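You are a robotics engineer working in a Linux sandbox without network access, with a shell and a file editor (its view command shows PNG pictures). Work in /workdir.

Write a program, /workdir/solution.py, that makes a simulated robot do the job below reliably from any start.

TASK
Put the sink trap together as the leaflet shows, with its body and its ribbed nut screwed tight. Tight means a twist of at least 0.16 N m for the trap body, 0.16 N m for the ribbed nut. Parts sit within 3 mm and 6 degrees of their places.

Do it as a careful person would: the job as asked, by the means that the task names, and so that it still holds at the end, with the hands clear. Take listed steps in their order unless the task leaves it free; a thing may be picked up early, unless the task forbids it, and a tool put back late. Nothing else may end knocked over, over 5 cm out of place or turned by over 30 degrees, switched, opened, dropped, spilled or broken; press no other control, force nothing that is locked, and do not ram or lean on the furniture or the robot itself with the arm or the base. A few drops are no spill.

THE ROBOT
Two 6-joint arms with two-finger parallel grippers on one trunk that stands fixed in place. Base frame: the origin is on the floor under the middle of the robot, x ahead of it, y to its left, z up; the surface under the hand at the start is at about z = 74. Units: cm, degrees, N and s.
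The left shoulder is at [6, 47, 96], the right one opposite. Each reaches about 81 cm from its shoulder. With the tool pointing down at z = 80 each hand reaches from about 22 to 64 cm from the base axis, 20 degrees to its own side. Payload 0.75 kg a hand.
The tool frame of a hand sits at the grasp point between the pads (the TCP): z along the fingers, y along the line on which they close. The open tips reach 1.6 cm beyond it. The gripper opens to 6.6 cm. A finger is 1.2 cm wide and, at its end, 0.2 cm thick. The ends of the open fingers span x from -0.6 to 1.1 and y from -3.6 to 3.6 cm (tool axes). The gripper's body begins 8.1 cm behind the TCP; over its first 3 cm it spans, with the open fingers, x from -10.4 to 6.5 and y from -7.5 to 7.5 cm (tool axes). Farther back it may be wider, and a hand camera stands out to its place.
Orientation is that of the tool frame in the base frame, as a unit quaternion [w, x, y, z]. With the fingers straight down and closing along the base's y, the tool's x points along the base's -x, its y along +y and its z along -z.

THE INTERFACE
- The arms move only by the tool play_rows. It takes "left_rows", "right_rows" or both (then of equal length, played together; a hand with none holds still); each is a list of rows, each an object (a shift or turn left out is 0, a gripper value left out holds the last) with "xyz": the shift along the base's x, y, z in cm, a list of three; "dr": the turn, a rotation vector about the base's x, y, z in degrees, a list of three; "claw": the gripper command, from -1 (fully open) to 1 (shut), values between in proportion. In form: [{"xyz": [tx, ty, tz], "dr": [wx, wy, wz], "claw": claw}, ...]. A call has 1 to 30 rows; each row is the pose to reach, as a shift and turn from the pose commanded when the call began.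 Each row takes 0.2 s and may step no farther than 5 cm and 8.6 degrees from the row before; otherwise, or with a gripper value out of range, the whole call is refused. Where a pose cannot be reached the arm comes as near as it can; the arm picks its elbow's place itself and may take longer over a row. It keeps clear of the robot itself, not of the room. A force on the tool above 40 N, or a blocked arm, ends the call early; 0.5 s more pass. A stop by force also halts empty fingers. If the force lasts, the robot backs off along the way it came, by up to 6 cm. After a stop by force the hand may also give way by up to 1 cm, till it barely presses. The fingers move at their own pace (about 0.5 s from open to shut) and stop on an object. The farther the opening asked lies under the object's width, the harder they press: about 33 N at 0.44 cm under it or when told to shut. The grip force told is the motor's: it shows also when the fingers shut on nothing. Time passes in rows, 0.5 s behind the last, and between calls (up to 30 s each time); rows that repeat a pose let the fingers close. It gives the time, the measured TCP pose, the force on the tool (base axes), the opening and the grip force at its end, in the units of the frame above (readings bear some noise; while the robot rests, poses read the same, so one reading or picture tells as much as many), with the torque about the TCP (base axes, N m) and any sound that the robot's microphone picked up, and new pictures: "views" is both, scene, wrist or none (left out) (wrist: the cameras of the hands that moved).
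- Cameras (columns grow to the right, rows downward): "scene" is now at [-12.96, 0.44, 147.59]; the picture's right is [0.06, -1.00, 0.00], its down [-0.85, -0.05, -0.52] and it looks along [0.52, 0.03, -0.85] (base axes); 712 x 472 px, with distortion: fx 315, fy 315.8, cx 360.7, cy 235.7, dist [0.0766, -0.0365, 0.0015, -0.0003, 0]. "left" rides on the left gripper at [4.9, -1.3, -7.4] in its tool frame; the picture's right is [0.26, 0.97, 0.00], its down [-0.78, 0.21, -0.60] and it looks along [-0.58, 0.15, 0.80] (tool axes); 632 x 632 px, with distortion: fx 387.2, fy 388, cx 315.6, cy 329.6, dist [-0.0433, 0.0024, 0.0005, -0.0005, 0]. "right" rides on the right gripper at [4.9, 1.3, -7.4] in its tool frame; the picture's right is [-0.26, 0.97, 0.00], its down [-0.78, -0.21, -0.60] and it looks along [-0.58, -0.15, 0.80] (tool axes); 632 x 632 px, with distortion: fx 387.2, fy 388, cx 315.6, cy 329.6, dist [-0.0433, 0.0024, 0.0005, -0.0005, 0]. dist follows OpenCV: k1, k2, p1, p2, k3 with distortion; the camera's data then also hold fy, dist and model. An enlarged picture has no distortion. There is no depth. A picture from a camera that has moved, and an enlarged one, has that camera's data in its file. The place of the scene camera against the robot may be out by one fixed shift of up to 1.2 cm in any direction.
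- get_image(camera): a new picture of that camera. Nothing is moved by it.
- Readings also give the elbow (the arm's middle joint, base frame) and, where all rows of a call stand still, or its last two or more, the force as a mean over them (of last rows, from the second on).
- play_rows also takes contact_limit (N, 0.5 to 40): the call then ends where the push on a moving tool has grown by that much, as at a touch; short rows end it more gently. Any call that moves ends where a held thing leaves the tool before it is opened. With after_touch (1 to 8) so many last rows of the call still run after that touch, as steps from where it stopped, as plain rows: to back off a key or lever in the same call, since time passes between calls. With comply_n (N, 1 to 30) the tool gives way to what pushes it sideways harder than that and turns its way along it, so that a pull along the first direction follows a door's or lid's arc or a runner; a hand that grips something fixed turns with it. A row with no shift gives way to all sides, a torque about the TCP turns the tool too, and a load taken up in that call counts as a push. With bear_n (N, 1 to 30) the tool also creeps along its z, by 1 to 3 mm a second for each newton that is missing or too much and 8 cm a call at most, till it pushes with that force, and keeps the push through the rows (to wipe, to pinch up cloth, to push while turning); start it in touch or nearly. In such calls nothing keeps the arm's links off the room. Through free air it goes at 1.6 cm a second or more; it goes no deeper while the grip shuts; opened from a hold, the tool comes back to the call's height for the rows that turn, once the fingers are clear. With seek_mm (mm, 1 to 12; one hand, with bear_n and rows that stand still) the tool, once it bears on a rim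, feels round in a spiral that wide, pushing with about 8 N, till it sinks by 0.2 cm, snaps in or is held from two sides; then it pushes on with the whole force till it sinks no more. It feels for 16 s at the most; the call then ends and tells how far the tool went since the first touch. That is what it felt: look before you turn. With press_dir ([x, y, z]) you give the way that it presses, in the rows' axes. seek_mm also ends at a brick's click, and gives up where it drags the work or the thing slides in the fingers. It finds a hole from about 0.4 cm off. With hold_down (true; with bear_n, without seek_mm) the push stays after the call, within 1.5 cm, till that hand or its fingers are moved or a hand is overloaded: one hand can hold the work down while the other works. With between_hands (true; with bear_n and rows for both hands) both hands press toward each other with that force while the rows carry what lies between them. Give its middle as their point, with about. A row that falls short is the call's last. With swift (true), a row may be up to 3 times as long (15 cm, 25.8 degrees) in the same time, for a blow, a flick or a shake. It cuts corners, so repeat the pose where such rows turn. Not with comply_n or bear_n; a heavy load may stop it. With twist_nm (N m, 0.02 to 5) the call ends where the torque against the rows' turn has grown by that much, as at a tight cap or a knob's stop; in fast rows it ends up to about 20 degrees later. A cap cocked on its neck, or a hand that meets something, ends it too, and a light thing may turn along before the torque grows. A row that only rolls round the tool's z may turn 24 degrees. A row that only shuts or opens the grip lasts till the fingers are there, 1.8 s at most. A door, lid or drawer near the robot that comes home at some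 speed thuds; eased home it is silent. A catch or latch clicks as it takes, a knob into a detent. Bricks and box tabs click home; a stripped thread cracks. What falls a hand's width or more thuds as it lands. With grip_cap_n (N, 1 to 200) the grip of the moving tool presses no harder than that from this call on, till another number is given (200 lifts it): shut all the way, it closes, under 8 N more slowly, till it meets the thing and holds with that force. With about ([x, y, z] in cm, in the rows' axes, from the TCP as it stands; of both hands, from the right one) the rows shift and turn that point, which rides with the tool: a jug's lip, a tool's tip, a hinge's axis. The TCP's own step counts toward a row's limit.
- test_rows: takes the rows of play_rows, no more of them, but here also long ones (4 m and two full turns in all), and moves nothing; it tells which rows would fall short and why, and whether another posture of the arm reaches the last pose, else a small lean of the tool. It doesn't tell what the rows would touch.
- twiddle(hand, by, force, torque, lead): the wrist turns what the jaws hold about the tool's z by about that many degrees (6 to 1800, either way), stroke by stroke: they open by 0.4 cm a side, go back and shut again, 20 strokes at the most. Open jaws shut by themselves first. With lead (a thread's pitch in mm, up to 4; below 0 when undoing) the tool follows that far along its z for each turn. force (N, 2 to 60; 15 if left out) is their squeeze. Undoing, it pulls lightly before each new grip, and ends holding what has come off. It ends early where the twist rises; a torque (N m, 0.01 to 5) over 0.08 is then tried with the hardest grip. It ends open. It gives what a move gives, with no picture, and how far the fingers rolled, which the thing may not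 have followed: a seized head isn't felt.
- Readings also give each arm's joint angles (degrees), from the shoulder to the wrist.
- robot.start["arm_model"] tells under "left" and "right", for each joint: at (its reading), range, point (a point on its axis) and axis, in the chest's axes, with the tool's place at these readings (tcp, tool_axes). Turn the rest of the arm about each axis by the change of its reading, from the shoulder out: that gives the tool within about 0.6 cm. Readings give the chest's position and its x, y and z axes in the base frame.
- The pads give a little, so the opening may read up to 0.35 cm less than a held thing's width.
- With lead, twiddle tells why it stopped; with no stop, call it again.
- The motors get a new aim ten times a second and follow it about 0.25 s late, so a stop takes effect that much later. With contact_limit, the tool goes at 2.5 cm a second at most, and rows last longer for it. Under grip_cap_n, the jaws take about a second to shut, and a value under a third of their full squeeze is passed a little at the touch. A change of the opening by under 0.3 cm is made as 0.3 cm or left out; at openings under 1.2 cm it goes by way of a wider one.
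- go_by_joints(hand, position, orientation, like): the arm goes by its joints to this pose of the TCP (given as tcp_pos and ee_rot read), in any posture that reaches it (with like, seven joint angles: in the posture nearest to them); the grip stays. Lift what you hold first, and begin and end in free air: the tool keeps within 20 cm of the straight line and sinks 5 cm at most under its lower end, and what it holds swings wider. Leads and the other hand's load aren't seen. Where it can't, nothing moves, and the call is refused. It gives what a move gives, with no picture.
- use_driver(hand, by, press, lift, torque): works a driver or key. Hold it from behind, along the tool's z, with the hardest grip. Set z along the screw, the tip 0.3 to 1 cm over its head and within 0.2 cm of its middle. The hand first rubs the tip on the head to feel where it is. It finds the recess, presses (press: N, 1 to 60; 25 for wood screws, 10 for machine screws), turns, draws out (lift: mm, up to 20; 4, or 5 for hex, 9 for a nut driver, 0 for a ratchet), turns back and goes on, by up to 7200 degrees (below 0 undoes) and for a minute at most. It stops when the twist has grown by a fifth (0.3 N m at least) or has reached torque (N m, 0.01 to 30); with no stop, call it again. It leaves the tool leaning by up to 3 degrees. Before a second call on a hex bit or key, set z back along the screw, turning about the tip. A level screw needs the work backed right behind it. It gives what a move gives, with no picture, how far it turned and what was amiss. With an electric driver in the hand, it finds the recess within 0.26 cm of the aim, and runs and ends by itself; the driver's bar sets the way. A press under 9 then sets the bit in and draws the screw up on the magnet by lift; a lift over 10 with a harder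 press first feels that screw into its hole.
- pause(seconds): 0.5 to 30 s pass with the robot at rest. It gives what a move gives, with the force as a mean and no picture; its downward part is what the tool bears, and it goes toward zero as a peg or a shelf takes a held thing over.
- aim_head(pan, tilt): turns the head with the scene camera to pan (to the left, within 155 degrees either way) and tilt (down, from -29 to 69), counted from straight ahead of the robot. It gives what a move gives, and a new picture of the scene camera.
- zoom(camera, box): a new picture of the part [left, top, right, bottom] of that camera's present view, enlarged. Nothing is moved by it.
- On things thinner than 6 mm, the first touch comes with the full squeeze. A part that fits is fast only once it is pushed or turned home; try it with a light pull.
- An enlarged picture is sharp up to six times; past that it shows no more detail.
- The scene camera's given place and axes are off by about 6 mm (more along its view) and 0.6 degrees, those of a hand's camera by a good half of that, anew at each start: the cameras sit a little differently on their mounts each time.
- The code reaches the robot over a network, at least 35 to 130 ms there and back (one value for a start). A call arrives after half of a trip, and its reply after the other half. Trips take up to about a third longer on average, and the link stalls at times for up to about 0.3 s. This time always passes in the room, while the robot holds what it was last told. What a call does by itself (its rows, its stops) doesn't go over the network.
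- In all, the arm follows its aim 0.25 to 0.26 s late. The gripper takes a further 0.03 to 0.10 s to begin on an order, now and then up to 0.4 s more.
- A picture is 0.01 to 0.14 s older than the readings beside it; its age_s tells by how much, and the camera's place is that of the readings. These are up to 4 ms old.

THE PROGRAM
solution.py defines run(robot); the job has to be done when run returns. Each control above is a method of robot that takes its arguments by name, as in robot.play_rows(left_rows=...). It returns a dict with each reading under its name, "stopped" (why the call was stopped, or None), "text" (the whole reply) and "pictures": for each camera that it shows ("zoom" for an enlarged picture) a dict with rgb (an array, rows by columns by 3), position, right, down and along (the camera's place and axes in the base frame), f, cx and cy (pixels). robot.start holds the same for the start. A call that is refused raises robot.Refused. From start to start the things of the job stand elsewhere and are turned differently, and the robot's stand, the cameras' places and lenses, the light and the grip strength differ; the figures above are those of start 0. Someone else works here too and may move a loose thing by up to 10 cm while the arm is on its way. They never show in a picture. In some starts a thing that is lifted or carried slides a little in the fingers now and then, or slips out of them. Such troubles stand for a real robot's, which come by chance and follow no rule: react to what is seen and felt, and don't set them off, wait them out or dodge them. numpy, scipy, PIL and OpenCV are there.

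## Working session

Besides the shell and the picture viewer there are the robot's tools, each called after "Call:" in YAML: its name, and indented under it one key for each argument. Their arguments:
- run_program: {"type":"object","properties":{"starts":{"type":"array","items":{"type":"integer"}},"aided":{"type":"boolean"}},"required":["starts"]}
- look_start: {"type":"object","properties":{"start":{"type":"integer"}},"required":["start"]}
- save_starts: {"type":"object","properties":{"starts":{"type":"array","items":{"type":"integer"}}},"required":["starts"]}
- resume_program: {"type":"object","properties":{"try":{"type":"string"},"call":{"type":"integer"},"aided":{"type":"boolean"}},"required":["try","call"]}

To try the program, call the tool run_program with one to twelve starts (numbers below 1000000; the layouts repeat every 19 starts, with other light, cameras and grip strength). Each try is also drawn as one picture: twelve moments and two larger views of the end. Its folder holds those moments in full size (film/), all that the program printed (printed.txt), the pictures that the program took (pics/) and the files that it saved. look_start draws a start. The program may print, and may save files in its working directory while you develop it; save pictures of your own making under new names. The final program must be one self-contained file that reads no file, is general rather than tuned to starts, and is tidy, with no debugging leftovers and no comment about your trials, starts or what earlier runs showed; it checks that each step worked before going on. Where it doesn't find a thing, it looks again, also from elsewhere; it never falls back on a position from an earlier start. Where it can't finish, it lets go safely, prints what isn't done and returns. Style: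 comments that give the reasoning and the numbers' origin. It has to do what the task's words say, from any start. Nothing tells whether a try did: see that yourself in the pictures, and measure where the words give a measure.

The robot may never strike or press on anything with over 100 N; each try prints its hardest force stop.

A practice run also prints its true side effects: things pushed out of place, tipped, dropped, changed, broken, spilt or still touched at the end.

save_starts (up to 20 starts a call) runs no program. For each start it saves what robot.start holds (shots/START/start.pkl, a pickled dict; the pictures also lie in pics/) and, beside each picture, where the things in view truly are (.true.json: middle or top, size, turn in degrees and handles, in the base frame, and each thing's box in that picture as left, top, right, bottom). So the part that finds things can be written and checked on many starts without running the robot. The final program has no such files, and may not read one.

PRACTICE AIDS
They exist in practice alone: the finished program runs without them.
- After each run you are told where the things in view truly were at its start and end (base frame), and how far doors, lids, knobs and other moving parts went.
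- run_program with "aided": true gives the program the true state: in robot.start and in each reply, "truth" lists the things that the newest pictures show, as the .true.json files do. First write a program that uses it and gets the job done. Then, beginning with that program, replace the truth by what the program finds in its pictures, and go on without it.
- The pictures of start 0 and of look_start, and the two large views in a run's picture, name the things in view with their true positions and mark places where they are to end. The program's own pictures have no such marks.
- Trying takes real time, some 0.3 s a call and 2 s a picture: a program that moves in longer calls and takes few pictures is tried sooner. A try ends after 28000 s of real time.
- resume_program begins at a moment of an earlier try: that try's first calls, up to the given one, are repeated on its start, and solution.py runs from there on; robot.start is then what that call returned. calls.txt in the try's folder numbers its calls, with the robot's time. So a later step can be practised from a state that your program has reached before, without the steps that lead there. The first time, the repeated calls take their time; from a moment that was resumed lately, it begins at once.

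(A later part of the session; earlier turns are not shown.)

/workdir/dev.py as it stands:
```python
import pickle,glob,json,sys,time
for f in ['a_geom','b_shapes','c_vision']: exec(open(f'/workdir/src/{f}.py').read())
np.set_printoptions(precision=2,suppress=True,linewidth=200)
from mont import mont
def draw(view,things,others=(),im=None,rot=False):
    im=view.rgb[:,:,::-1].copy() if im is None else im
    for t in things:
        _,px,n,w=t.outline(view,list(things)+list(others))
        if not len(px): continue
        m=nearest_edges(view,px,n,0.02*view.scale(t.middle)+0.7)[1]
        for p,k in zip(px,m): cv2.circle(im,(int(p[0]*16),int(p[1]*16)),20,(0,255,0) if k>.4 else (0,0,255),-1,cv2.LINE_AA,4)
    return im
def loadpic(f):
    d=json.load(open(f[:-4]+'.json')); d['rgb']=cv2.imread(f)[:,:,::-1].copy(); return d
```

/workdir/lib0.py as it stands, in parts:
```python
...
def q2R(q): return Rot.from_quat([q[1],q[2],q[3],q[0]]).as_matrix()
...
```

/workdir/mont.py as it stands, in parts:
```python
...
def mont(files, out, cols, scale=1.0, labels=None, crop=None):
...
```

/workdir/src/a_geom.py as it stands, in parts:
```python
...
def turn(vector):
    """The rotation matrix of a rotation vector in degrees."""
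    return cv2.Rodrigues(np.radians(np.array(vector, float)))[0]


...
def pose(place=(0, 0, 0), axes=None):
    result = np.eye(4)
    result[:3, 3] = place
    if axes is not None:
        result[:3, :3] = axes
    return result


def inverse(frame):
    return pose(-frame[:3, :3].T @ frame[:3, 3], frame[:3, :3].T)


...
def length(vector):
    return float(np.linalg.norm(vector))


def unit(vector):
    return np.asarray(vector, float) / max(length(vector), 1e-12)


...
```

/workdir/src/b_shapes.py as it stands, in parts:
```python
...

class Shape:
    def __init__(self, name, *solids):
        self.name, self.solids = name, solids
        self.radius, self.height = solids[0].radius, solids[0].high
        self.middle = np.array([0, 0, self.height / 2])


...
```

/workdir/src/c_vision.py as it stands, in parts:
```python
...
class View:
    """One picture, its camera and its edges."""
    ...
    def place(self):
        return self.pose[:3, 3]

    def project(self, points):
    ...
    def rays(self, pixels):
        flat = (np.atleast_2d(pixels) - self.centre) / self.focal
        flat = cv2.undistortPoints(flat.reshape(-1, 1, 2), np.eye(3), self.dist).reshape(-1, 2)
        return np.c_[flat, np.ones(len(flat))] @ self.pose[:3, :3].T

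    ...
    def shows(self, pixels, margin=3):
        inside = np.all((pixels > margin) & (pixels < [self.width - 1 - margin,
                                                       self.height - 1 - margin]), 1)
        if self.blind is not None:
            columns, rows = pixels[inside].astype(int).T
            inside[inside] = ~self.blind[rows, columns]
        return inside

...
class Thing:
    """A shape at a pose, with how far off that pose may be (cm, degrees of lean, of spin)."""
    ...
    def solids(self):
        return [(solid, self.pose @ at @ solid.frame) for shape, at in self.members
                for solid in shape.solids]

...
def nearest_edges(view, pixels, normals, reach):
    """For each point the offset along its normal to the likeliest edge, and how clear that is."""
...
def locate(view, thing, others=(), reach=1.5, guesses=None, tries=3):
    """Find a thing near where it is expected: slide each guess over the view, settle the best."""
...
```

View /workdir/start0/pics/000_scene.png

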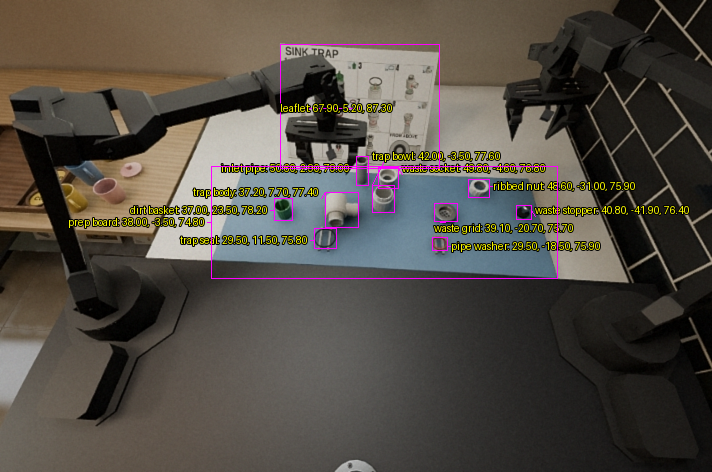

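```bash
cd /workdir && cat t3.py; cat solution.py; ls runs/*/ | head -60; ls v | head -80; python3 -c "
import json;print(json.dumps(json.load(open('shots/0/pics/000_scene.true.json')))[:1500])"
```

```text
from dev import *
import lib0
SH={s.name:s for s in PARTS}
def truepose(n,T):
    t=T[n]; c=np.array(t['centre'])
    if n!='body': return pose([c[0],c[1],t['foot_top_z'][0]])
    A=yaw(t['yaw'])@turn([90,0,0])@yaw(-11)
    return pose(c-A@[1.43,0,4],A)
def campose(v,T):
    names=[n for n in SH if n in T and v.shows(v.project(np.array(T[n]['centre'])),30)[0]]
    P0=truepose(names[0],T)
    th=Thing(SH[names[0]],P0,(2,6,6),[(SH[n],inverse(P0)@truepose(n,T)) for n in names[1:]])
    locate(v,th,reach=3,guesses=[about(th.middle,[0,0,a])@P0 for a in (-4,-2,0,2,4)]); 
    settle([v],[th],reaches=(.5,.4,.3,.2,.12,.07,.05),expected=[P0])
    return P0@inverse(th.pose),th,names   # read -> true
if __name__=='__main__':
  for D in sorted(glob.glob('runs/*'))[-4:]:
    LOG,T=pickle.load(open(D+'/data.pkl','rb')); print(D)
    for j in range(6):
        L=[l for l in LOG if l['tag'] and l['tag'][0]==j]
        t0=lib0.ik('right',L[1]['cp'],L[1]['cR'])
        lag=np.array([(lib0.ik('right',l['cp'],l['cR'])-lib0.ik('right',l['p'],l['R']))[j] for l in L])
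        E=[]
        for l in L:
            if l['pic']:
                C,th,nm=campose(View(l['pic']),T); F=pose(l['p'],l['R']); G=C@F
                E.append(lib0.ik('right',G[:3,3],G[:3,:3])-lib0.ik('right',l['p'],l['R']))
        if D==sorted(glob.glob('runs/*'))[-4]: print(j,lag)
        print(j,'half band',round((lag[1:6].mean()-lag[[0,13,15]].mean())/2,2),'true-read',E[0],'rev-fwd',E[1]-E[0])
    for l in LOG:
        if l['tag']=='post':
            C,th,nm=campose(View(l['pic']),T); F=pose(l['p'],l['R']); G=C@F
            print('  ',len(nm),round(th.match,2),G[:3,3]-l['p'],turn_of(C[:3,:3]),'tool',turn_of((inverse(F)@G)[:3,:3]))
import numpy as np, cv2, pickle
from scipy.spatial.transform import Rotation as Rot
np.set_printoptions(precision=2,suppress=True,linewidth=200)
def q2R(q): return Rot.from_quat([q[1],q[2],q[3],q[0]]).as_matrix()
def rv(v): return Rot.from_rotvec(np.radians(v)).as_matrix()
def vr(R): return np.degrees(Rot.from_matrix(R).as_rotvec())
def Rz(a): return rv([0,0,a])
DOWN=np.diag([-1.,1,-1])
class Arm:
    def __init__(s,robot,side):
        s.r=robot; s.side=side; s.upd(robot.start)
    def upd(s,r):
        s.last=r; s.p=np.array(r[s.side+'_tcp_pos']); s.R=q2R(r[s.side+'_ee_rot']); s.q=np.array(r[s.side+'_joint angles'])
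        s.f=np.array(r[s.side+'_force']); s.t=np.array(r[s.side+'_torque']); s.w=r[s.side+'_gripper_width']
        if r['stopped']: print('STOP',r['stopped'])
        return r
    def rows(s,rows,**kw): return s.upd(s.r.play_rows(**{s.side+'_rows':rows},**kw))
    def rel(s,d,w=(0,0,0),step=4.,hold=0,**kw):
        d=np.array(d,float); w=np.array(w,float)
        n=int(max(1,np.ceil(np.linalg.norm(d)/step),np.ceil(np.linalg.norm(w)/8)))
        rows=[{'xyz':list(d*(i+1)/n),'dr':list(w*(i+1)/n)} for i in range(n)]
        return s.rows(rows+[rows[-1]]*hold,**kw)
    def go(s,p,R=None,**kw):
        R=s.R if R is None else R
        return s.rel(np.array(p,float)-s.p,vr(R@s.R.T),**kw)
    def claw(s,c,**kw): return s.rows([{'claw':c}],**kw)
def box_at(pic,P,half):
    d=np.array(P)-pic['position']; z=d@pic['along']
    u=pic['cx']+pic['f']*(d@pic['right'])/z; v=pic['cy']+pic['f']*(d@pic['down'])/z
    h=half*pic['f']/z
    H,W=pic['rgb'].shape[:2]
    return [int(max(0,u-h)),int(max(0,v-h)),int(min(W,u+h)),int(min(H,v+h))]
def truth(r,n):
    for t in r.get('truth',[]):
        if t['name'].endswith(n): return t
SH={'left':np.array([6,47,96.]),'right':np.array([6,-47,96.])}
UA,FA,HA,OFF=30.59,30.0,19.97,11.23
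def ik(side,p,R):
    d=np.array(p)-HA*R[:,2]-SH[side]; az=np.degrees(np.arctan2(d[1],d[0]))
    c=(d@d-UA**2-FA**2)/(2*UA*FA)
    if c>1: return None
    g=np.arccos(c)
    q2=np.degrees(np.arctan2(np.hypot(d[0],d[1]),d[2])-np.arctan2(FA*np.sin(g),UA+FA*np.cos(g)))-OFF
    q4=np.degrees(g)+OFF
    M=(Rz(az)@rv([0,q2+q4,0])).T@R
    a,b,c=Rot.from_matrix(M).as_euler('ZYZ',degrees=True)
    return np.array([az,q2,q4,a,b,c])
def fk(side,t):
    A=Rz(t[0]); F=A@rv([0,t[1]+t[2],0]); R=F@Rz(t[3])@rv([0,t[4],0])@Rz(t[5])
    return SH[side]+UA*(A@rv([0,t[1]+OFF,0]))[:,2]+FA*F[:,2]+HA*R[:,2],R
def theta(side,q):
    s=-1 if side=='left' else 1
    return np.array([s*q[0],q[1],q[3],s*q[4],q[5],s*q[6]])
CAM={'left':(np.array([4.9,-1.3,-7.4]),np.array([-.58,.15,.8])),'right':(np.array([4.9,1.3,-7.4]),np.array([-.58,-.15,.8]))}
def run(robot):
    L=Arm(robot,'left'); R=Arm(robot,'right'); D=[]
    for A,y in ((L,25),(R,-25)):
        A.go([40,y,100],rv([0,25,0])@DOWN)
        for c in (-1,-.5,0,.5,.8,1,.8,.5,0,-.5,-1):
            r=A.rows([{'claw':c}]*4,**({'views':'wrist'} if len([d for d in D if d[0]==A.side])<5 else {}))
            if r['pictures']: D.append((A.side,A.w,r['pictures'][A.side],A.p,A.R))
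            if A is L: print(c,A.w,end='; ')
    L.go([30,36,105],DOWN); R.go([30,-36,105],DOWN)
    s=robot.aim_head(pan=0,tilt=50)['pictures']['scene']
    pickle.dump((D,s),open('data.pkl','wb'))
runs/002_start0/:
calls.txt
film
film.png
pics
printed.txt
solution.py

runs/003_start0/:
calls.txt
film
film.png
pics
printed.txt
solution.py

runs/004_start0/:
calls.txt
film
film.png
pics
printed.txt
solution.py

runs/005_start17/:
calls.txt
data.pkl
film
film.png
pics
printed.txt
solution.py

runs/006_start13/:
calls.txt
data.pkl
film
film.png
pics
printed.txt
solution.py

runs/007_start0/:
calls.txt
data.pkl
film
film.png
pics
printed.txt
solution.py

runs/007_start1/:
calls.txt
data.pkl
film
film.png
pics
printed.txt
solution.py

m1.png
m2.png
{"time_s": 0.0, "things": [{"name": "dirt basket", "centre": [37.0, 23.5, 78.2], "size": [4.2, 4.2, 6.8], "yaw": -110.0, "tilt": 0, "foot_top_z": [74.8, 81.6], "box": [274, 198, 292, 220]}, {"name": "trap seal", "centre": [29.5, 11.5, 75.8], "size": [5.8, 5.8, 0.4], "yaw": -90.0, "tilt": 0, "foot_top_z": [75.6, 76.0], "box": [314, 228, 336, 248]}, {"name": "inlet pipe", "centre": [50.6, 2.9, 79.0], "size": [3.2, 3.2, 8.5], "yaw": 33.0, "tilt": 0, "foot_top_z": [74.8, 83.3], "box": [356, 156, 368, 185]}, {"name": "pipe washer", "centre": [29.5, -18.5, 75.9], "size": [3.9, 3.9, 0.6], "yaw": -90.0, "tilt": 0, "foot_top_z": [75.6, 76.2], "box": [432, 237, 447, 250]}, {"name": "waste socket", "centre": [49.8, -4.6, 76.8], "size": [5.6, 5.6, 4.0], "yaw": 69.0, "tilt": 0, "foot_top_z": [74.8, 78.8], "box": [378, 167, 398, 188]}, {"name": "waste grid", "centre": [39.1, -20.7, 75.7], "size": [6.0, 6.0, 1.8], "yaw": 122.0, "tilt": 0, "foot_top_z": [74.8, 76.6], "box": [434, 203, 457, 221]}, {"name": "waste stopper", "centre": [40.8, -41.9,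 76.4], "size": [3.4, 3.4, 3.3], "yaw": 60.0, "tilt": 0, "foot_top_z": [74.8, 78.1], "box": [516, 205, 531, 219]}, {"name": "trap body", "centre": [37.2, 7.7, 77.4], "size": [8.8, 5.9, 8.0], "yaw": -85.0, "tilt": 90, "foot_top_z": [73.7, 81.1], "box": [325, 192, 358, 227]}, {"name": "ribbed nut", "centre": [48.6, -31.0, 75.9], "size": [5.0, 5.0, 2.2], "yaw": 177.0, "tilt": 0, "foot_top_z": [74.8, 77.0], "box": [468, 179, 489, 197]}, {"name": "trap bow
```

```bash
cd /workdir && ls runs/002_start0/pics runs/003_start0/pics runs/004_start0/pics | head -120 | tr '\n' ' '; python3 -c "
import pickle,cv2
from mont import mont
D,s=pickle.load(open('runs/009_start6/data.pkl','rb'))
ims=[d[2]['rgb'][:,:,::-1].copy() for d in D]
mont(ims,'m1.png',5,0.6,[f'{d[0]} {d[1]}' for d in D])
"; cat mont.py
```

```text
runs/002_start0/pics: 000_left.json 000_left.png 000_right.json 000_right.png 000_scene.json 000_scene.png 001_scene.json 001_scene.png 002_scene.json 002_scene.png 003_zoom.json 003_zoom.png  runs/003_start0/pics: 000_left.json 000_left.png 000_right.json 000_right.png 000_scene.json 000_scene.png 001_left.json 001_left.png 002_left.json 002_left.png 003_left.json 003_left.png 004_left.json 004_left.png 007_scene.json 007_scene.png 008_zoom.json 008_zoom.png 009_zoom.json 009_zoom.png 010_zoom.json 010_zoom.png 011_zoom.json 011_zoom.png 012_zoom.json 012_zoom.png 013_zoom.json 013_zoom.png 016_left.json 016_left.png 017_zoom.json 017_zoom.png 021_left.json 021_left.png 022_zoom.json 022_zoom.png 025_left.json 025_left.png 026_zoom.json 026_zoom.png 030_left.json 030_left.png 031_zoom.json 031_zoom.png 034_left.json 034_left.png 036_zoom.json 036_zoom.png 039_left.json 039_left.png 040_zoom.json 040_zoom.png 044_left.json 044_left.png 045_zoom.json 045_zoom.png 048_left.json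 048_left.png 049_zoom.json 049_zoom.png 053_left.json 053_left.png 054_zoom.json 054_zoom.png 057_left.json 057_left.png 058_zoom.json 058_zoom.png 063_right.json 063_right.png 064_zoom.json 064_zoom.png 068_right.json 068_right.png 069_zoom.json 069_zoom.png 073_right.json 073_right.png 074_zoom.json 074_zoom.png 077_right.json 077_right.png 078_zoom.json 078_zoom.png 082_right.json 082_right.png 083_zoom.json 083_zoom.png 087_right.json 087_right.png 088_zoom.json 088_zoom.png 091_right.json 091_right.png 092_zoom.json 092_zoom.png 096_right.json 096_right.png 097_zoom.json 097_zoom.png 101_right.json 101_right.png 102_zoom.json 102_zoom.png 105_right.json import cv2, numpy as np, sys
def mont(files, out, cols, scale=1.0, labels=None, crop=None):
    ims=[]
    for i,f in enumerate(files):
        im=cv2.imread(f) if isinstance(f,str) else f.copy()
        if crop: im=im[crop[1]:crop[3],crop[0]:crop[2]].copy()
        if scale!=1: im=cv2.resize(im,None,fx=scale,fy=scale,interpolation=cv2.INTER_AREA if scale<1 else cv2.INTER_CUBIC)
        t=labels[i] if labels else (f.split('/')[-1][:-4] if isinstance(f,str) else str(i))
        cv2.putText(im,str(t),(3,14),0,0.5,(0,255,255),1)
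        ims.append(im)
    H=max(i.shape[0] for i in ims); W=max(i.shape[1] for i in ims)
    rows=(len(ims)+cols-1)//cols
    M=np.zeros((rows*H,cols*W,3),np.uint8)
    for k,im in enumerate(ims):
        M[k//cols*H:k//cols*H+im.shape[0],k%cols*W:k%cols*W+im.shape[1]]=im
    cv2.imwrite(out,M)
if __name__=='__main__':
    mont(sys.argv[4:],sys.argv[1],int(sys.argv[2]),float(sys.argv[3]))
```

View /workdir/m1.png

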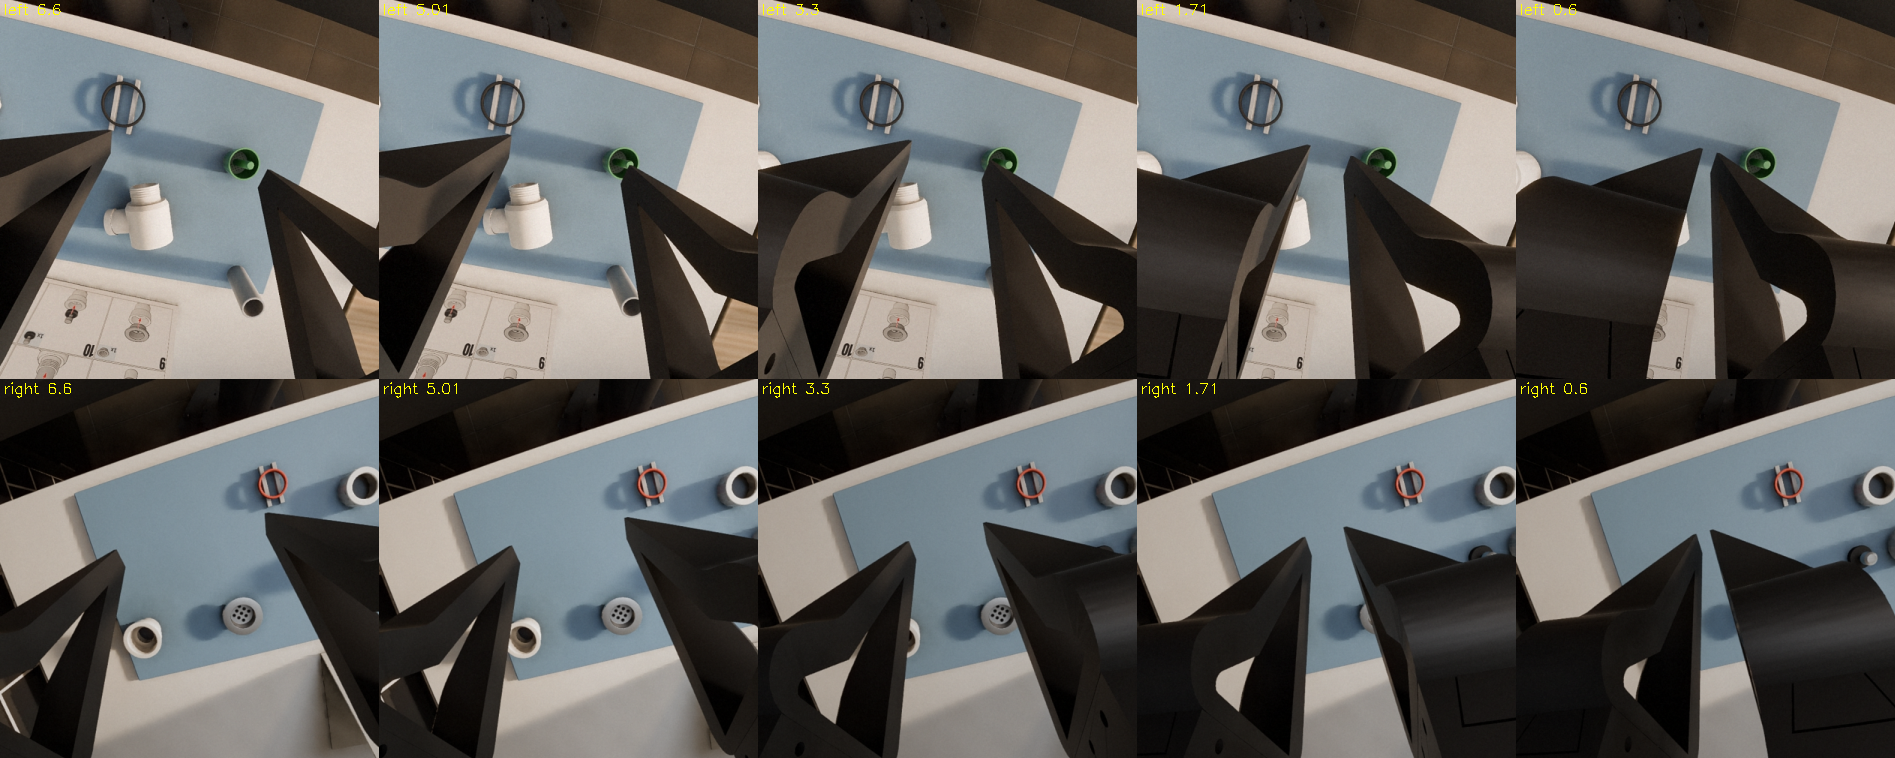

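View /workdir/runs/002_start0/pics/003_zoom.png

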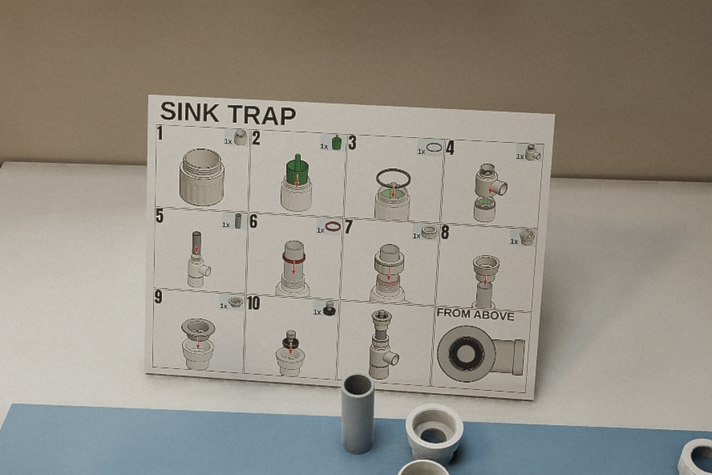

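```bash
cd /workdir && rm -f m1.png && cat t4.py | head -50; python3 -c "
import pickle,cv2,numpy as np
from mont import mont
D,s=pickle.load(open('runs/009_start6/data.pkl','rb'))
def g(im):
    im=(255*(im[:,:,::-1]/255.)**0.5).astype(np.uint8).copy()
    for k in range(0,632,50):
        cv2.line(im,(k,0),(k,8),(0,0,255)); cv2.putText(im,str(k),(k,20),0,.35,(0,0,255)); cv2.line(im,(0,k),(8,k),(0,0,255)); cv2.putText(im,str(k),(10,k+4),0,.35,(0,0,255))
    return im
mont([g(D[i][2]['rgb']) for i in (0,2,4)],'v/m1.png',3,1,['']*3)
"
```

```text
from lib0 import *
import glob
def jac(side,t):
    p,R=fk(side,t); J=[]
    for j in range(6):
        u=t.copy(); u[j]+=.01; p2,R2=fk(side,u); J.append(np.r_[(p2-p)/100,np.radians(vr(R2@R.T))]/np.radians(.01))
    return np.array(J).T
for D in sorted(glob.glob('runs/007*')):
    LOG,T=pickle.load(open(D+'/data.pkl','rb'))
    L=[l for l in LOG if isinstance(l['tag'],tuple)]
    lag=np.array([ik('right',l['cp'],l['cR'])-ik('right',l['p'],l['R']) for l in L])
    tau=np.array([-jac('right',ik('right',l['p'],l['R'])).T@np.r_[l['f'],l['t']] for l in L])
    out=[]
    for j in range(6):
        a,b=np.polyfit(lag[:,j],tau[:,j],1); out.append(f"k={a:.2f} r={np.corrcoef(lag[:,j],tau[:,j])[0,1]:.2f} [{tau[:,j].min():.2f},{tau[:,j].max():.2f}]")
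    print(D,*out,sep=' | ')
    if D.endswith('t1'):
        for j in (0,1,2,4):
            s=slice(16*j,16*j+16); print(j,lag[s,j]); print(' ',tau[s,j]); print(' ',np.array([ik('right',l['p'],l['R'])[j] for l in L[s]]))
```

View /workdir/v/m1.png

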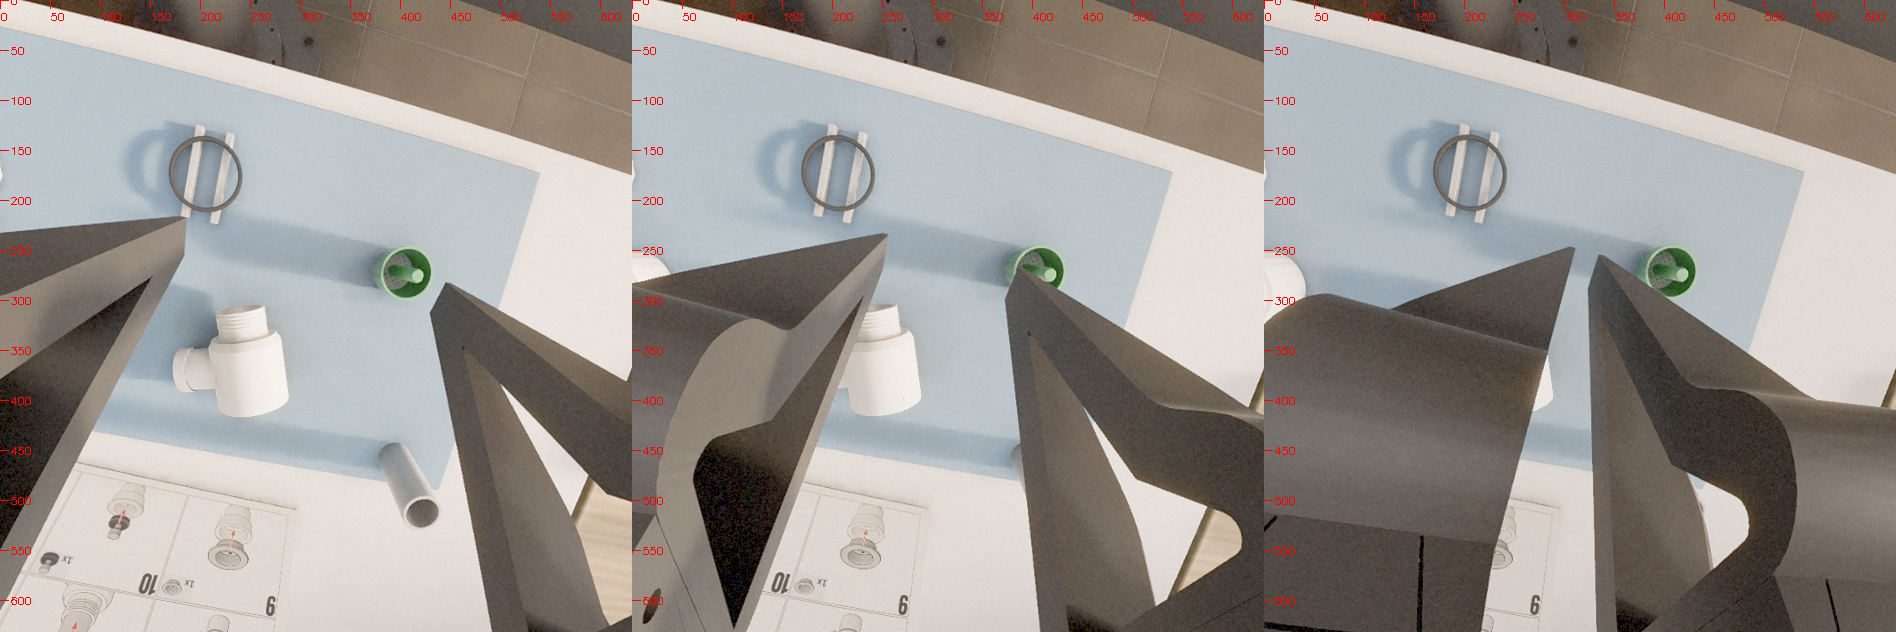

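```bash
cd /workdir && cat > t5.py <<'EOF'
from dev import *
from scipy.optimize import least_squares
import lib0
D,s=pickle.load(open('runs/009_start6/data.pkl','rb'))
def tv(pic,p,R):
    v=View(pic); v.pose=inverse(pose(p,R))@v.read; v.read=v.pose.copy(); return v
V=[(tv(d[2],d[3],d[4]),d[1]) for d in D]
def tri(obs,sg):
    def f(P):
        return np.concatenate([V[i][0].project([P[0],sg*(V[i][1]/2+P[1]),P[2]])[0]-px for i,px in obs])
    r=least_squares(f,[0,0,0]); return r.x,np.abs(r.fun).max()
print('A+',tri([(0,(447,283)),(2,(386,266)),(4,(335,255))],1))
print('B+',tri([(0,(430,313)),(2,(373,299)),(4,(324,288))],1))
print('A-',tri([(0,(186,217)),(2,(255,234)),(4,(310,248))],-1))
print('E+',tri([(2,(525,405)),(4,(425,387))],1))
print('hole tip+',tri([(0,(463,348)),(2,(397,334)),(4,(339,318))],1))
print('hole knee+',tri([(0,(608,494)),(2,(504,479)),(4,(408,463))],1))
print('bulge+',tri([(2,(611,545)),(4,(485,525))],1))
# pad-plane points of the - finger in picture 2
def onplane(i,px,y):
    v=V[i][0]; r=v.rays(px)[0]; return v.place+r*(y-v.place[1])/r[1]
y=np.mean([tri([(0,(430,313)),(2,(373,299)),(4,(324,288))],1)[0][1]])
for px in [(425,387),(470,392),(500,405),(522,440),(533,490),(528,540),(510,577),(480,602),(440,630),(332,630)]:
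    print(px,onplane(4,px,.3+y))
for px in [(157,331),(122,318),(90,335),(55,385),(30,450),(25,510),(98,630)]:
    print(px,onplane(2,px,-1.65+y))
EOF
python3 t5.py
```

```text
A+ (array([ 0.99, -0.01,  1.14]), np.float64(1.6642658805967585))
B+ (array([-0.  ,  0.01,  1.2 ]), np.float64(0.739191334861971))
A- (array([ 0.89, -0.  ,  1.43]), np.float64(0.5492998232895161))
E+ (array([ 2.05,  0.57, -4.19]), np.float64(1.1583653163825716))
hole tip+ (array([ 0.34,  0.21, -0.62]), np.float64(1.886495913129977))
hole knee+ (array([ 1.19,  0.62, -4.66]), np.float64(1.5121543768004244))
bulge+ (array([ 2.01,  0.76, -5.81]), np.float64(2.404981777397097))
(425, 387) [ 2.8   0.31 -5.08]
(470, 392) [ 3.27  0.31 -5.58]
(500, 405) [ 3.45  0.31 -5.86]
(522, 440) [ 3.48  0.31 -6.14]
(533, 490) [ 3.4   0.31 -6.38]
(528, 540) [ 3.23  0.31 -6.55]
(510, 577) [ 3.01  0.31 -6.64]
(480, 602) [ 2.71  0.31 -6.65]
(440, 630) [ 2.22  0.31 -6.65]
(332, 630) [-0.1   0.31 -6.04]
(157, 331) [ 3.56 -1.64 -5.93]
(122, 318) [ 3.92 -1.64 -6.32]
(90, 335) [ 4.02 -1.64 -6.55]
(55, 385) [ 4.01 -1.64 -6.74]
(30, 450) [ 3.93 -1.64 -6.87]
(25, 510) [ 3.78 -1.64 -6.94]
(98, 630) [ 2.33 -1.64 -6.82]
```

```bash
cd /workdir && python3 - <<'EOF'
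s=open('src/b_shapes.py').read()
s=s.replace('''class Shape:
    def __init__(self, name, *solids):
        self.name, self.solids = name, solids
        self.radius, self.height = solids[0].radius, solids[0].high
        self.middle = np.array([0, 0, self.height / 2])
''','''class Block:
    """The convex hull of some corners; lines are those of its edges that show as straight ones."""

    def __init__(self, corners, lines=()):
        self.frame = np.eye(4)
        self.corners = np.array(corners, float)
        self.planes = np.unique(ConvexHull(self.corners).equations.round(6), axis=0)
        self.lines = lines
        self.radius, self.high = 0.0, 0.0

    def edges(self, eye, step):
        points, tangents = [np.zeros((0, 3))], [np.zeros((0, 3))]
        for first, second in self.lines:
            a, b = self.corners[first], self.corners[second]
            count = int(length(b - a) / step) + 1
            points.append(a + (np.arange(count)[:, None] + 0.5) / count * (b - a))
            tangents.append(np.tile(unit(b - a), (count, 1)))
        points = np.concatenate(points)
        return points, np.concatenate(tangents), np.ones(len(points))

    def hides(self, eye, points):
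        """Clip each line of sight by the faces, taken 0.1 mm farther in: does a piece remain?"""
        here = points @ self.planes[:, :3].T + self.planes[:, 3] + 0.01
        there = self.planes[:, :3] @ eye + self.planes[:, 3] + 0.01
        with np.errstate(all="ignore"):
            crossing = here / (here - there)
        enters = np.where(here > 0, np.where(there < here, crossing, np.inf), 0).max(1)
        leaves = np.where((there > 0) & (here <= 0), crossing, 1).min(1)
        return enters < leaves


class Shape:
    def __init__(self, name, *solids):
        self.name, self.solids = name, solids
        self.radius, self.height = solids[0].radius, solids[0].high
        self.middle = np.array([0, 0, self.height / 2])
''')
open('src/b_shapes.py','w').write(s)
s=open('src/a_geom.py').read()
s=s.replace("from scipy.spatial.transform","from scipy.spatial import ConvexHull\nfrom scipy.spatial.transform")
open('src/a_geom.py','w').write(s)
EOF
cat > t5.py <<'EOF'
from dev import *
from scipy.optimize import least_squares
import lib0
D,s=pickle.load(open('runs/009_start6/data.pkl','rb'))
def tv(pic,p,R):
    v=View(pic); v.pose=inverse(pose(p,R))@v.read; v.read=v.pose.copy(); return v
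G=[[(tv(d[2],d[3],d[4]),d[1]) for d in D[k:k+5]] for k in (0,5)]
for k in range(19):
    st=pickle.load(open(f'shots/{k}/start.pkl','rb'))
    for sd in ('left','right'):
        G.append([(tv(st['pictures'][sd],np.array(st[sd+'_tcp_pos']),lib0.q2R(st[sd+'_ee_rot'])),st[sd+'_gripper_width'])])
# params: a1,a2,zt,tA, xf, xd,td
P=np.array([.6,-.5,1.6,.1,-3.2,2.0,2.4])
def lines(P,w):
    a1,a2,zt,tA,xf,xd,td=P; out=[]
    for sg in (1,-1):
        f=lambda x,t,z:np.array([x,sg*(w/2+t),z])
        out+=[(f(a1,0,zt),f(a2,0,zt),8),(f(a2,0,zt),f(xf,0,-5),30),(f(a1,tA,zt),f(xd,td,-5),30)]
    return out
def pts(P,w):
    p=[];t=[]
    for a,b,n in lines(P,w):
        u=(np.arange(n)[:,None]+.5)/n*(1 if n==8 else .7); p.append(a+u*(b-a)); t.append(np.tile(unit(b-a),(n,1)))
    return np.concatenate(p),np.concatenate(t)
def cam(v,m): return pose(v.read[:3,3]+m[:3],turn(m[3:])@v.read[:3,:3])
def shape(P,w):
    S=[]
    for a,b,n in lines(P,w):
        b=a+(b-a)*(1 if n==8 else .7)
        S.append(Block([a,b,a+[1e-3,0,2e-3],a+[0,1e-3,0]+[2e-3,0,0]],[(0,1)]))
    return Shape('h',*S)
M=np.zeros((len(G),6))
for g,grp in enumerate(G):
    v,w=grp[0]; th=Thing(shape(P,w),np.eye(4),(.4,.4,.4)); locate(v,th,reach=1.0,tries=4)
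    M[g,:3]=-th.pose[:3,3]
for it,reach in enumerate((30,20,12,8,5,3,2,2)):
    obs=[]
    for g,grp in enumerate(G):
        for v,w in grp:
            v.pose=cam(v,M[g]); p,t=pts(P,w); px=v.project(p); al=v.project(p+.01*t)-px; n=np.c_[-al[:,1],al[:,0]]; n/=np.linalg.norm(n,axis=1)[:,None]
            k=v.shows(px); miss,mer=nearest_edges(v,px,n,reach); obs.append((g,v,w,px+miss[:,None]*n,n,np.sqrt(mer*k)))
    def f(x):
        P=x[:7]; M=x[7:].reshape(-1,6); r=[]
        for g,v,w,px,n,wt in obs:
            v.pose=cam(v,M[g]); r.append(((v.project(pts(P,w)[0])-px)*n).sum(1)*wt*.5)
        return np.r_[np.concatenate(r),(M/[.3,.3,.3,.3,.3,.3]).ravel()*.5]
    from scipy.sparse import lil_matrix
    n1=len(obs[0][3]); S=lil_matrix((n1*len(obs)+M.size,7+M.size),dtype=int); S[:n1*len(obs),:7]=1
    for i,o in enumerate(obs): S[i*n1:(i+1)*n1,7+6*o[0]:13+6*o[0]]=1
    for i in range(M.size): S[n1*len(obs)+i,7+i]=1
    r=least_squares(f,np.r_[P,M.ravel()],jac_sparsity=S,loss='soft_l1',f_scale=max(.3,reach/10),max_nfev=15)
    P=r.x[:7]; M=r.x[7:].reshape(-1,6); print(reach,P,np.median(np.abs(r.fun))*2)
print(M.mean(0),M.std(0)); print(M[:2]); print(M[2::2].mean(0),M[3::2].mean(0))
print(np.array([o[5].mean() for o in obs]))
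pickle.dump((P,M),open('finger.pkl','wb'))
ims=[]
for i in (0,2,4,7,12,15):
    g,v,w=obs[i][:3]; v.pose=cam(v,M[g]); im=(255*(v.rgb[:,:,::-1]/255.)**.6).astype(np.uint8).copy()
    for p in v.project(pts(P,w)[0]): cv2.circle(im,(int(p[0]*16),int(p[1]*16)),24,(0,0,255),-1,cv2.LINE_AA,4)
    ims.append(im)
mont(ims,'v/m1.png',3,.7)
EOF
time python3 t5.py
```

```text
30 [ 0.87  0.02  2.06  0.14 -1.12  2.48  2.31] 0.7019728945025115
20 [ 0.89 -0.07  1.68  0.15 -1.15  2.41  2.2 ] 0.6491310615646662
12 [ 0.88 -0.1   1.55  0.18 -1.17  2.41  2.23] 0.27516069753357664
8 [ 0.87 -0.1   1.54  0.19 -1.18  2.38  2.34] 0.2472451923594166
5 [ 0.87 -0.1   1.53  0.21 -1.19  2.39  2.34] 0.19784168205460367
3 [ 0.86 -0.11  1.53  0.23 -1.19  2.39  2.33] 0.1698972272238694
2 [ 0.86 -0.11  1.53  0.24 -1.19  2.39  2.33] 0.16341509185385378
2 [ 0.86 -0.11  1.53  0.24 -1.19  2.39  2.34] 0.16256031740699162
[ 0.   -0.01 -0.01 -0.04  0.01  0.01] [0.23 0.44 0.39 1.82 0.29 0.97]
[[-0.14  0.2   0.08  1.18  0.87  0.48]
 [ 0.19 -0.26 -0.21 -0.96  0.63 -0.4 ]]
[-0.07  0.4   0.06  1.78 -0.08  0.95] [ 0.07 -0.43 -0.06 -1.87  0.02 -0.93]
[0.86 0.89 0.76 0.66 0.66 0.85 0.89 0.8  0.72 0.62 0.99 0.94 0.95 0.93 0.94 0.96 0.94 0.97 0.93 0.9  0.97 0.91 0.92 0.97 0.94 0.92 0.81 0.9  0.9  0.98 0.97 0.95 0.95 0.95 0.99 0.97 0.89 0.96 0.94
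 0.9  0.98 0.92 0.88 0.94 0.97 0.98 0.94 0.97]
real	0m21.465s
user	0m20.470s
sys	0m0.914s
```

View /workdir/v/m1.png

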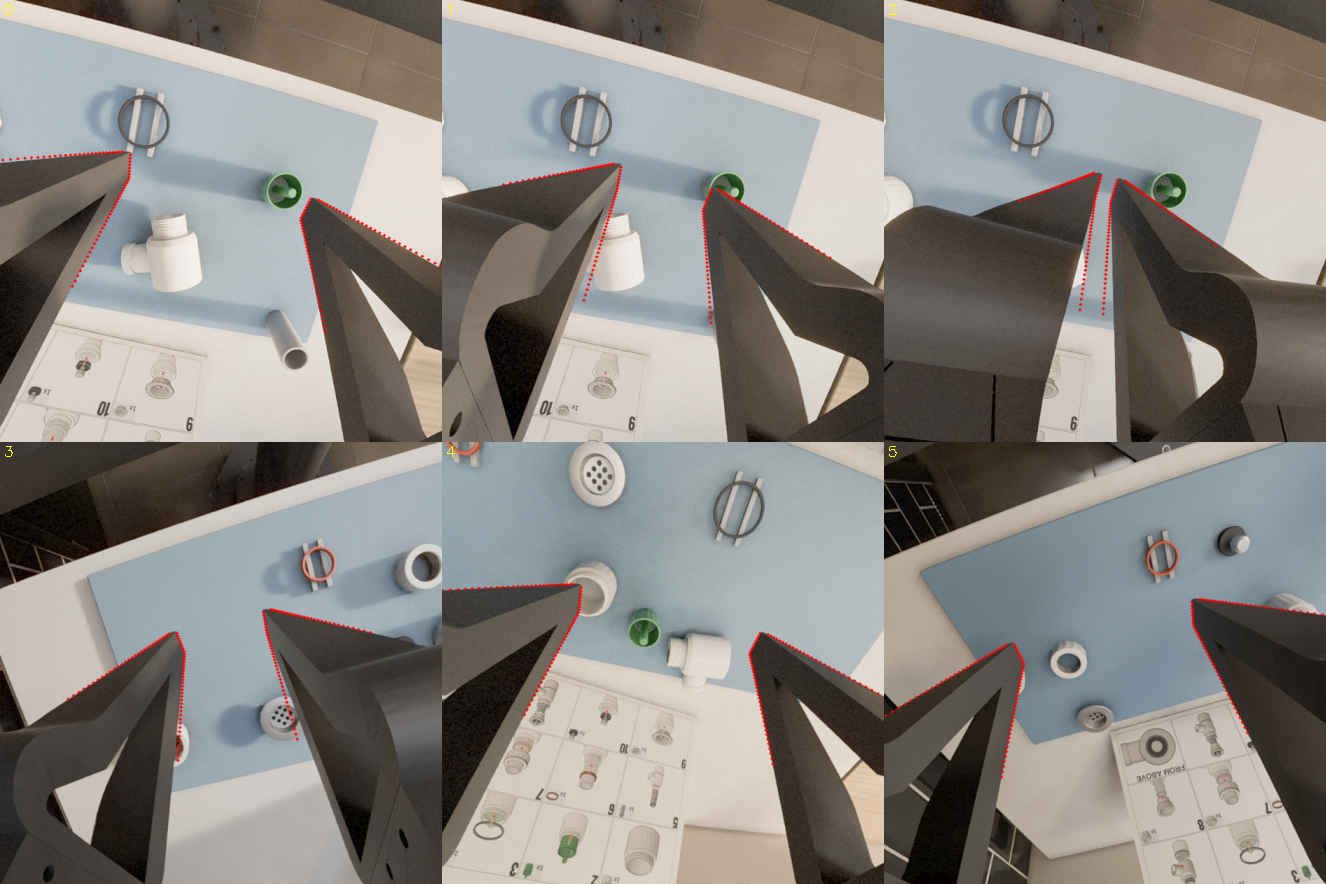

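```bash
cd /workdir && sed -i 's/P=np.array(\[.6,-.5,1.6,.1,-3.2,2.0,2.4\])/P=np.array([.9,-.1,1.5,.2,-3.2,2.0,2.4,.4,0])/; s/a1,a2,zt,tA,xf,xd,td=P/a1,a2,zt,tA,xf,xd,td,tf,t0=P/; s/(f(a1,0,zt),f(a2,0,zt),8),(f(a2,0,zt),f(xf,0,-5),30)/(f(a1,t0,zt),f(a2,t0,zt),8),(f(a2,t0,zt),f(xf,tf,-5),30)/; s/x\[:7\]/x[:9]/g; s/x\[7:\]/x[9:]/g; s/7+M.size/9+M.size/; s/,:7\]=1/,:9]=1/; s/7+6\*o\[0\]:13+6/9+6*o[0]:15+6/; s/+i,7+i\]/+i,9+i]/' t5.py && python3 t5.py
```

```text
30 [ 0.92  0.01  1.67  0.11 -2.55  2.18  2.93  0.7  -0.01] 0.5736392713789743
20 [ 0.92 -0.02  1.56  0.15 -2.46  2.2   2.95  0.68 -0.01] 0.4739580870368589
12 [ 0.91 -0.06  1.48  0.18 -2.42  2.23  2.91  0.65 -0.  ] 0.18204709794207974
8 [ 0.9  -0.06  1.47  0.19 -2.39  2.22  2.93  0.64 -0.  ] 0.14936514565873604
5 [ 0.9  -0.07  1.46  0.2  -2.37  2.22  2.94  0.63 -0.  ] 0.10241734304367342
3 [ 0.9  -0.07  1.45  0.2  -2.37  2.22  2.95  0.63 -0.01] 0.09457563841617293
2 [ 0.9  -0.07  1.45  0.2  -2.37  2.22  2.95  0.63 -0.01] 0.0927766406239705
2 [ 0.9  -0.07  1.45  0.2  -2.37  2.22  2.95  0.63 -0.01] 0.09270062559895242
[-0.   -0.01 -0.   -0.04  0.    0.02] [0.26 0.21 0.4  0.21 0.19 0.29]
[[-0.06 -0.04  0.08 -0.04  0.37 -0.02]
 [ 0.31 -0.03 -0.2   0.1   0.    0.16]]
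[-0.09 -0.    0.07 -0.07 -0.02 -0.05] [ 0.07 -0.02 -0.06 -0.03  0.01  0.08]
[0.89 0.96 0.96 0.94 0.98 0.86 0.99 0.97 0.98 0.99 0.98 0.9  0.93 0.92 0.92 0.94 0.91 0.94 0.91 0.87 0.94 0.88 0.91 0.96 0.93 0.89 0.78 0.87 0.88 0.97 0.95 0.93 0.93 0.93 0.98 0.96 0.87 0.95 0.92
 0.86 0.95 0.9  0.86 0.91 0.94 0.96 0.92 0.94]
```

View /workdir/v/m1.png

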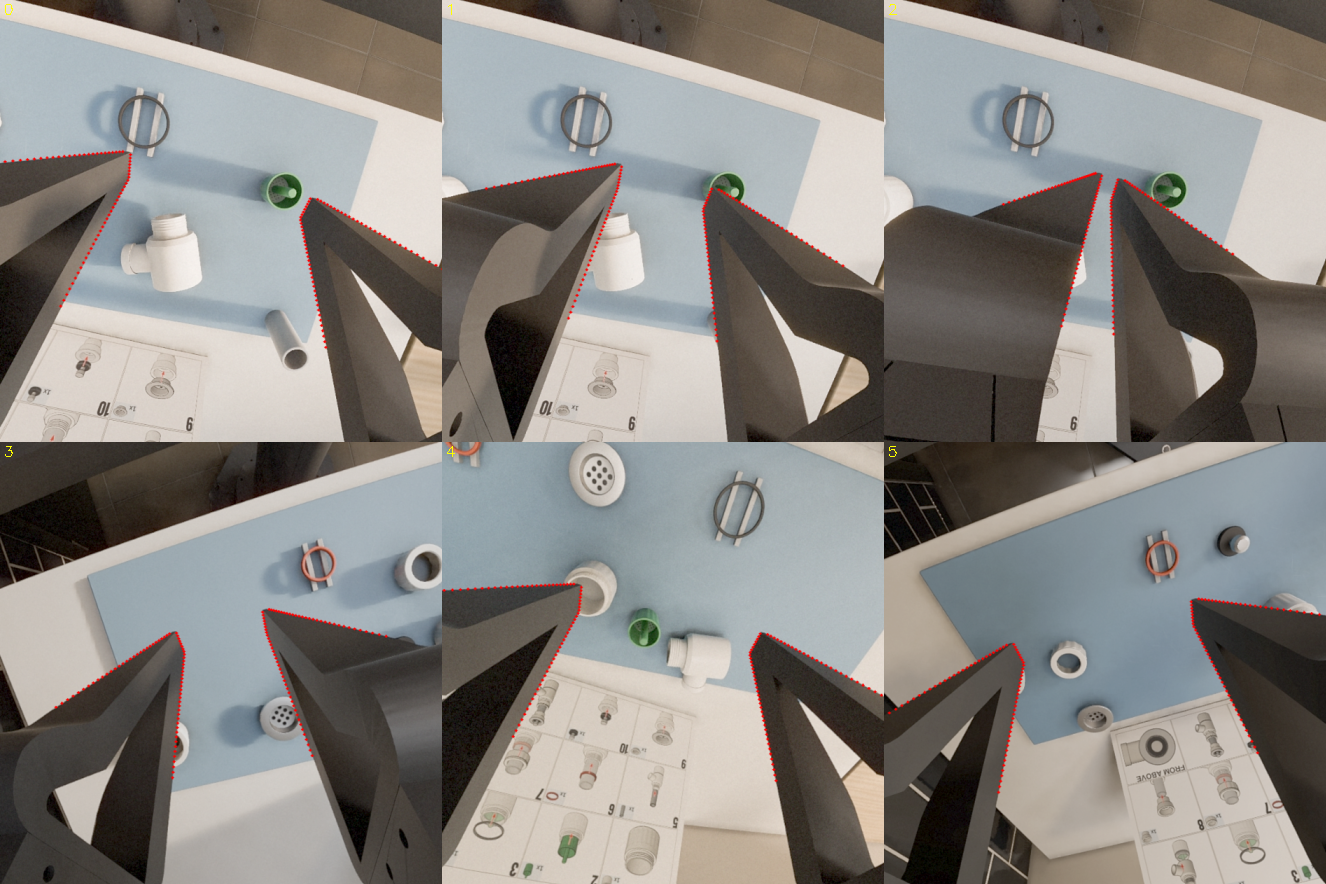

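```bash
cd /workdir && cat > t6.py <<'EOF'
from dev import *
D,s=pickle.load(open('runs/009_start6/data.pkl','rb')); P,M=pickle.load(open('finger.pkl','rb'))
v=View(D[4][2]); v.pose=inverse(pose(D[4][3],D[4][4]))@v.read; v.pose=pose(v.pose[:3,3]+M[0,:3],turn(M[0,3:])@v.pose[:3,:3])
for px in [(425,387),(470,392),(500,405),(522,440),(533,490),(528,540),(510,577),(480,602),(440,630),(332,630)]:
    r=v.rays(px)[0]; print(px,v.place+r*(.3+.65-v.place[1])/r[1])
print({k:(v if k!='rgb' else 0) for k,v in D[4][2].items()})
EOF
python3 t6.py; cat runs/003_start0/pics/017_zoom.json; echo; cat runs/003_start0/pics/016_left.json; echo; sed -n 15,19p runs/003_start0/calls.txt | cut -c1-300
```

```text
(425, 387) [ 1.85  0.95 -3.92]
(470, 392) [ 2.52  0.95 -4.65]
(500, 405) [ 2.79  0.95 -5.06]
(522, 440) [ 2.82  0.95 -5.46]
(533, 490) [ 2.7   0.95 -5.81]
(528, 540) [ 2.46  0.95 -6.06]
(510, 577) [ 2.14  0.95 -6.18]
(480, 602) [ 1.7   0.95 -6.2 ]
(440, 630) [ 0.99  0.95 -6.19]
(332, 630) [-2.38  0.95 -5.28]
{'position': array([ 38.69,  23.83, 109.08]), 'right': array([-0.24,  0.97,  0.1 ]), 'down': array([0.95, 0.22, 0.22]), 'along': array([ 0.19,  0.15, -0.97]), 'f': 387.2, 'cx': 315.6, 'cy': 329.6, 'fy': 388.0, 'dist': array([-0.04,  0.  ,  0.  , -0.  ,  0.  ]), 'model': 'radial', 'age_s': 0.017, 'rgb': 0}
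{"position": [22.9, 24.72, 98.09], "right": [-0.2571, 0.9662, -0.0183], "down": [0.7713, 0.2167, 0.5985], "along": [0.5822, 0.1397, -0.8009], "f": 1248.0, "cx": 549.7, "cy": 388.4, "age_s": 0.038}
{"position": [22.92, 24.71, 98.13], "right": [-0.2571, 0.9662, -0.0183], "down": [0.7714, 0.2166, 0.5985], "along": [0.5822, 0.1398, -0.8009], "f": 387.2, "cx": 315.6, "cy": 329.6, "fy": 388.0, "dist": [-0.0433, 0.0024, 0.0005, -0.0005, 0], "model": "radial", "age_s": 0.014}
15 13.8 s play_rows
16 13.8 s zoom
17 14.6 s play_rows
18 16.0 s play_rows
19 16.8 s play_rows
```

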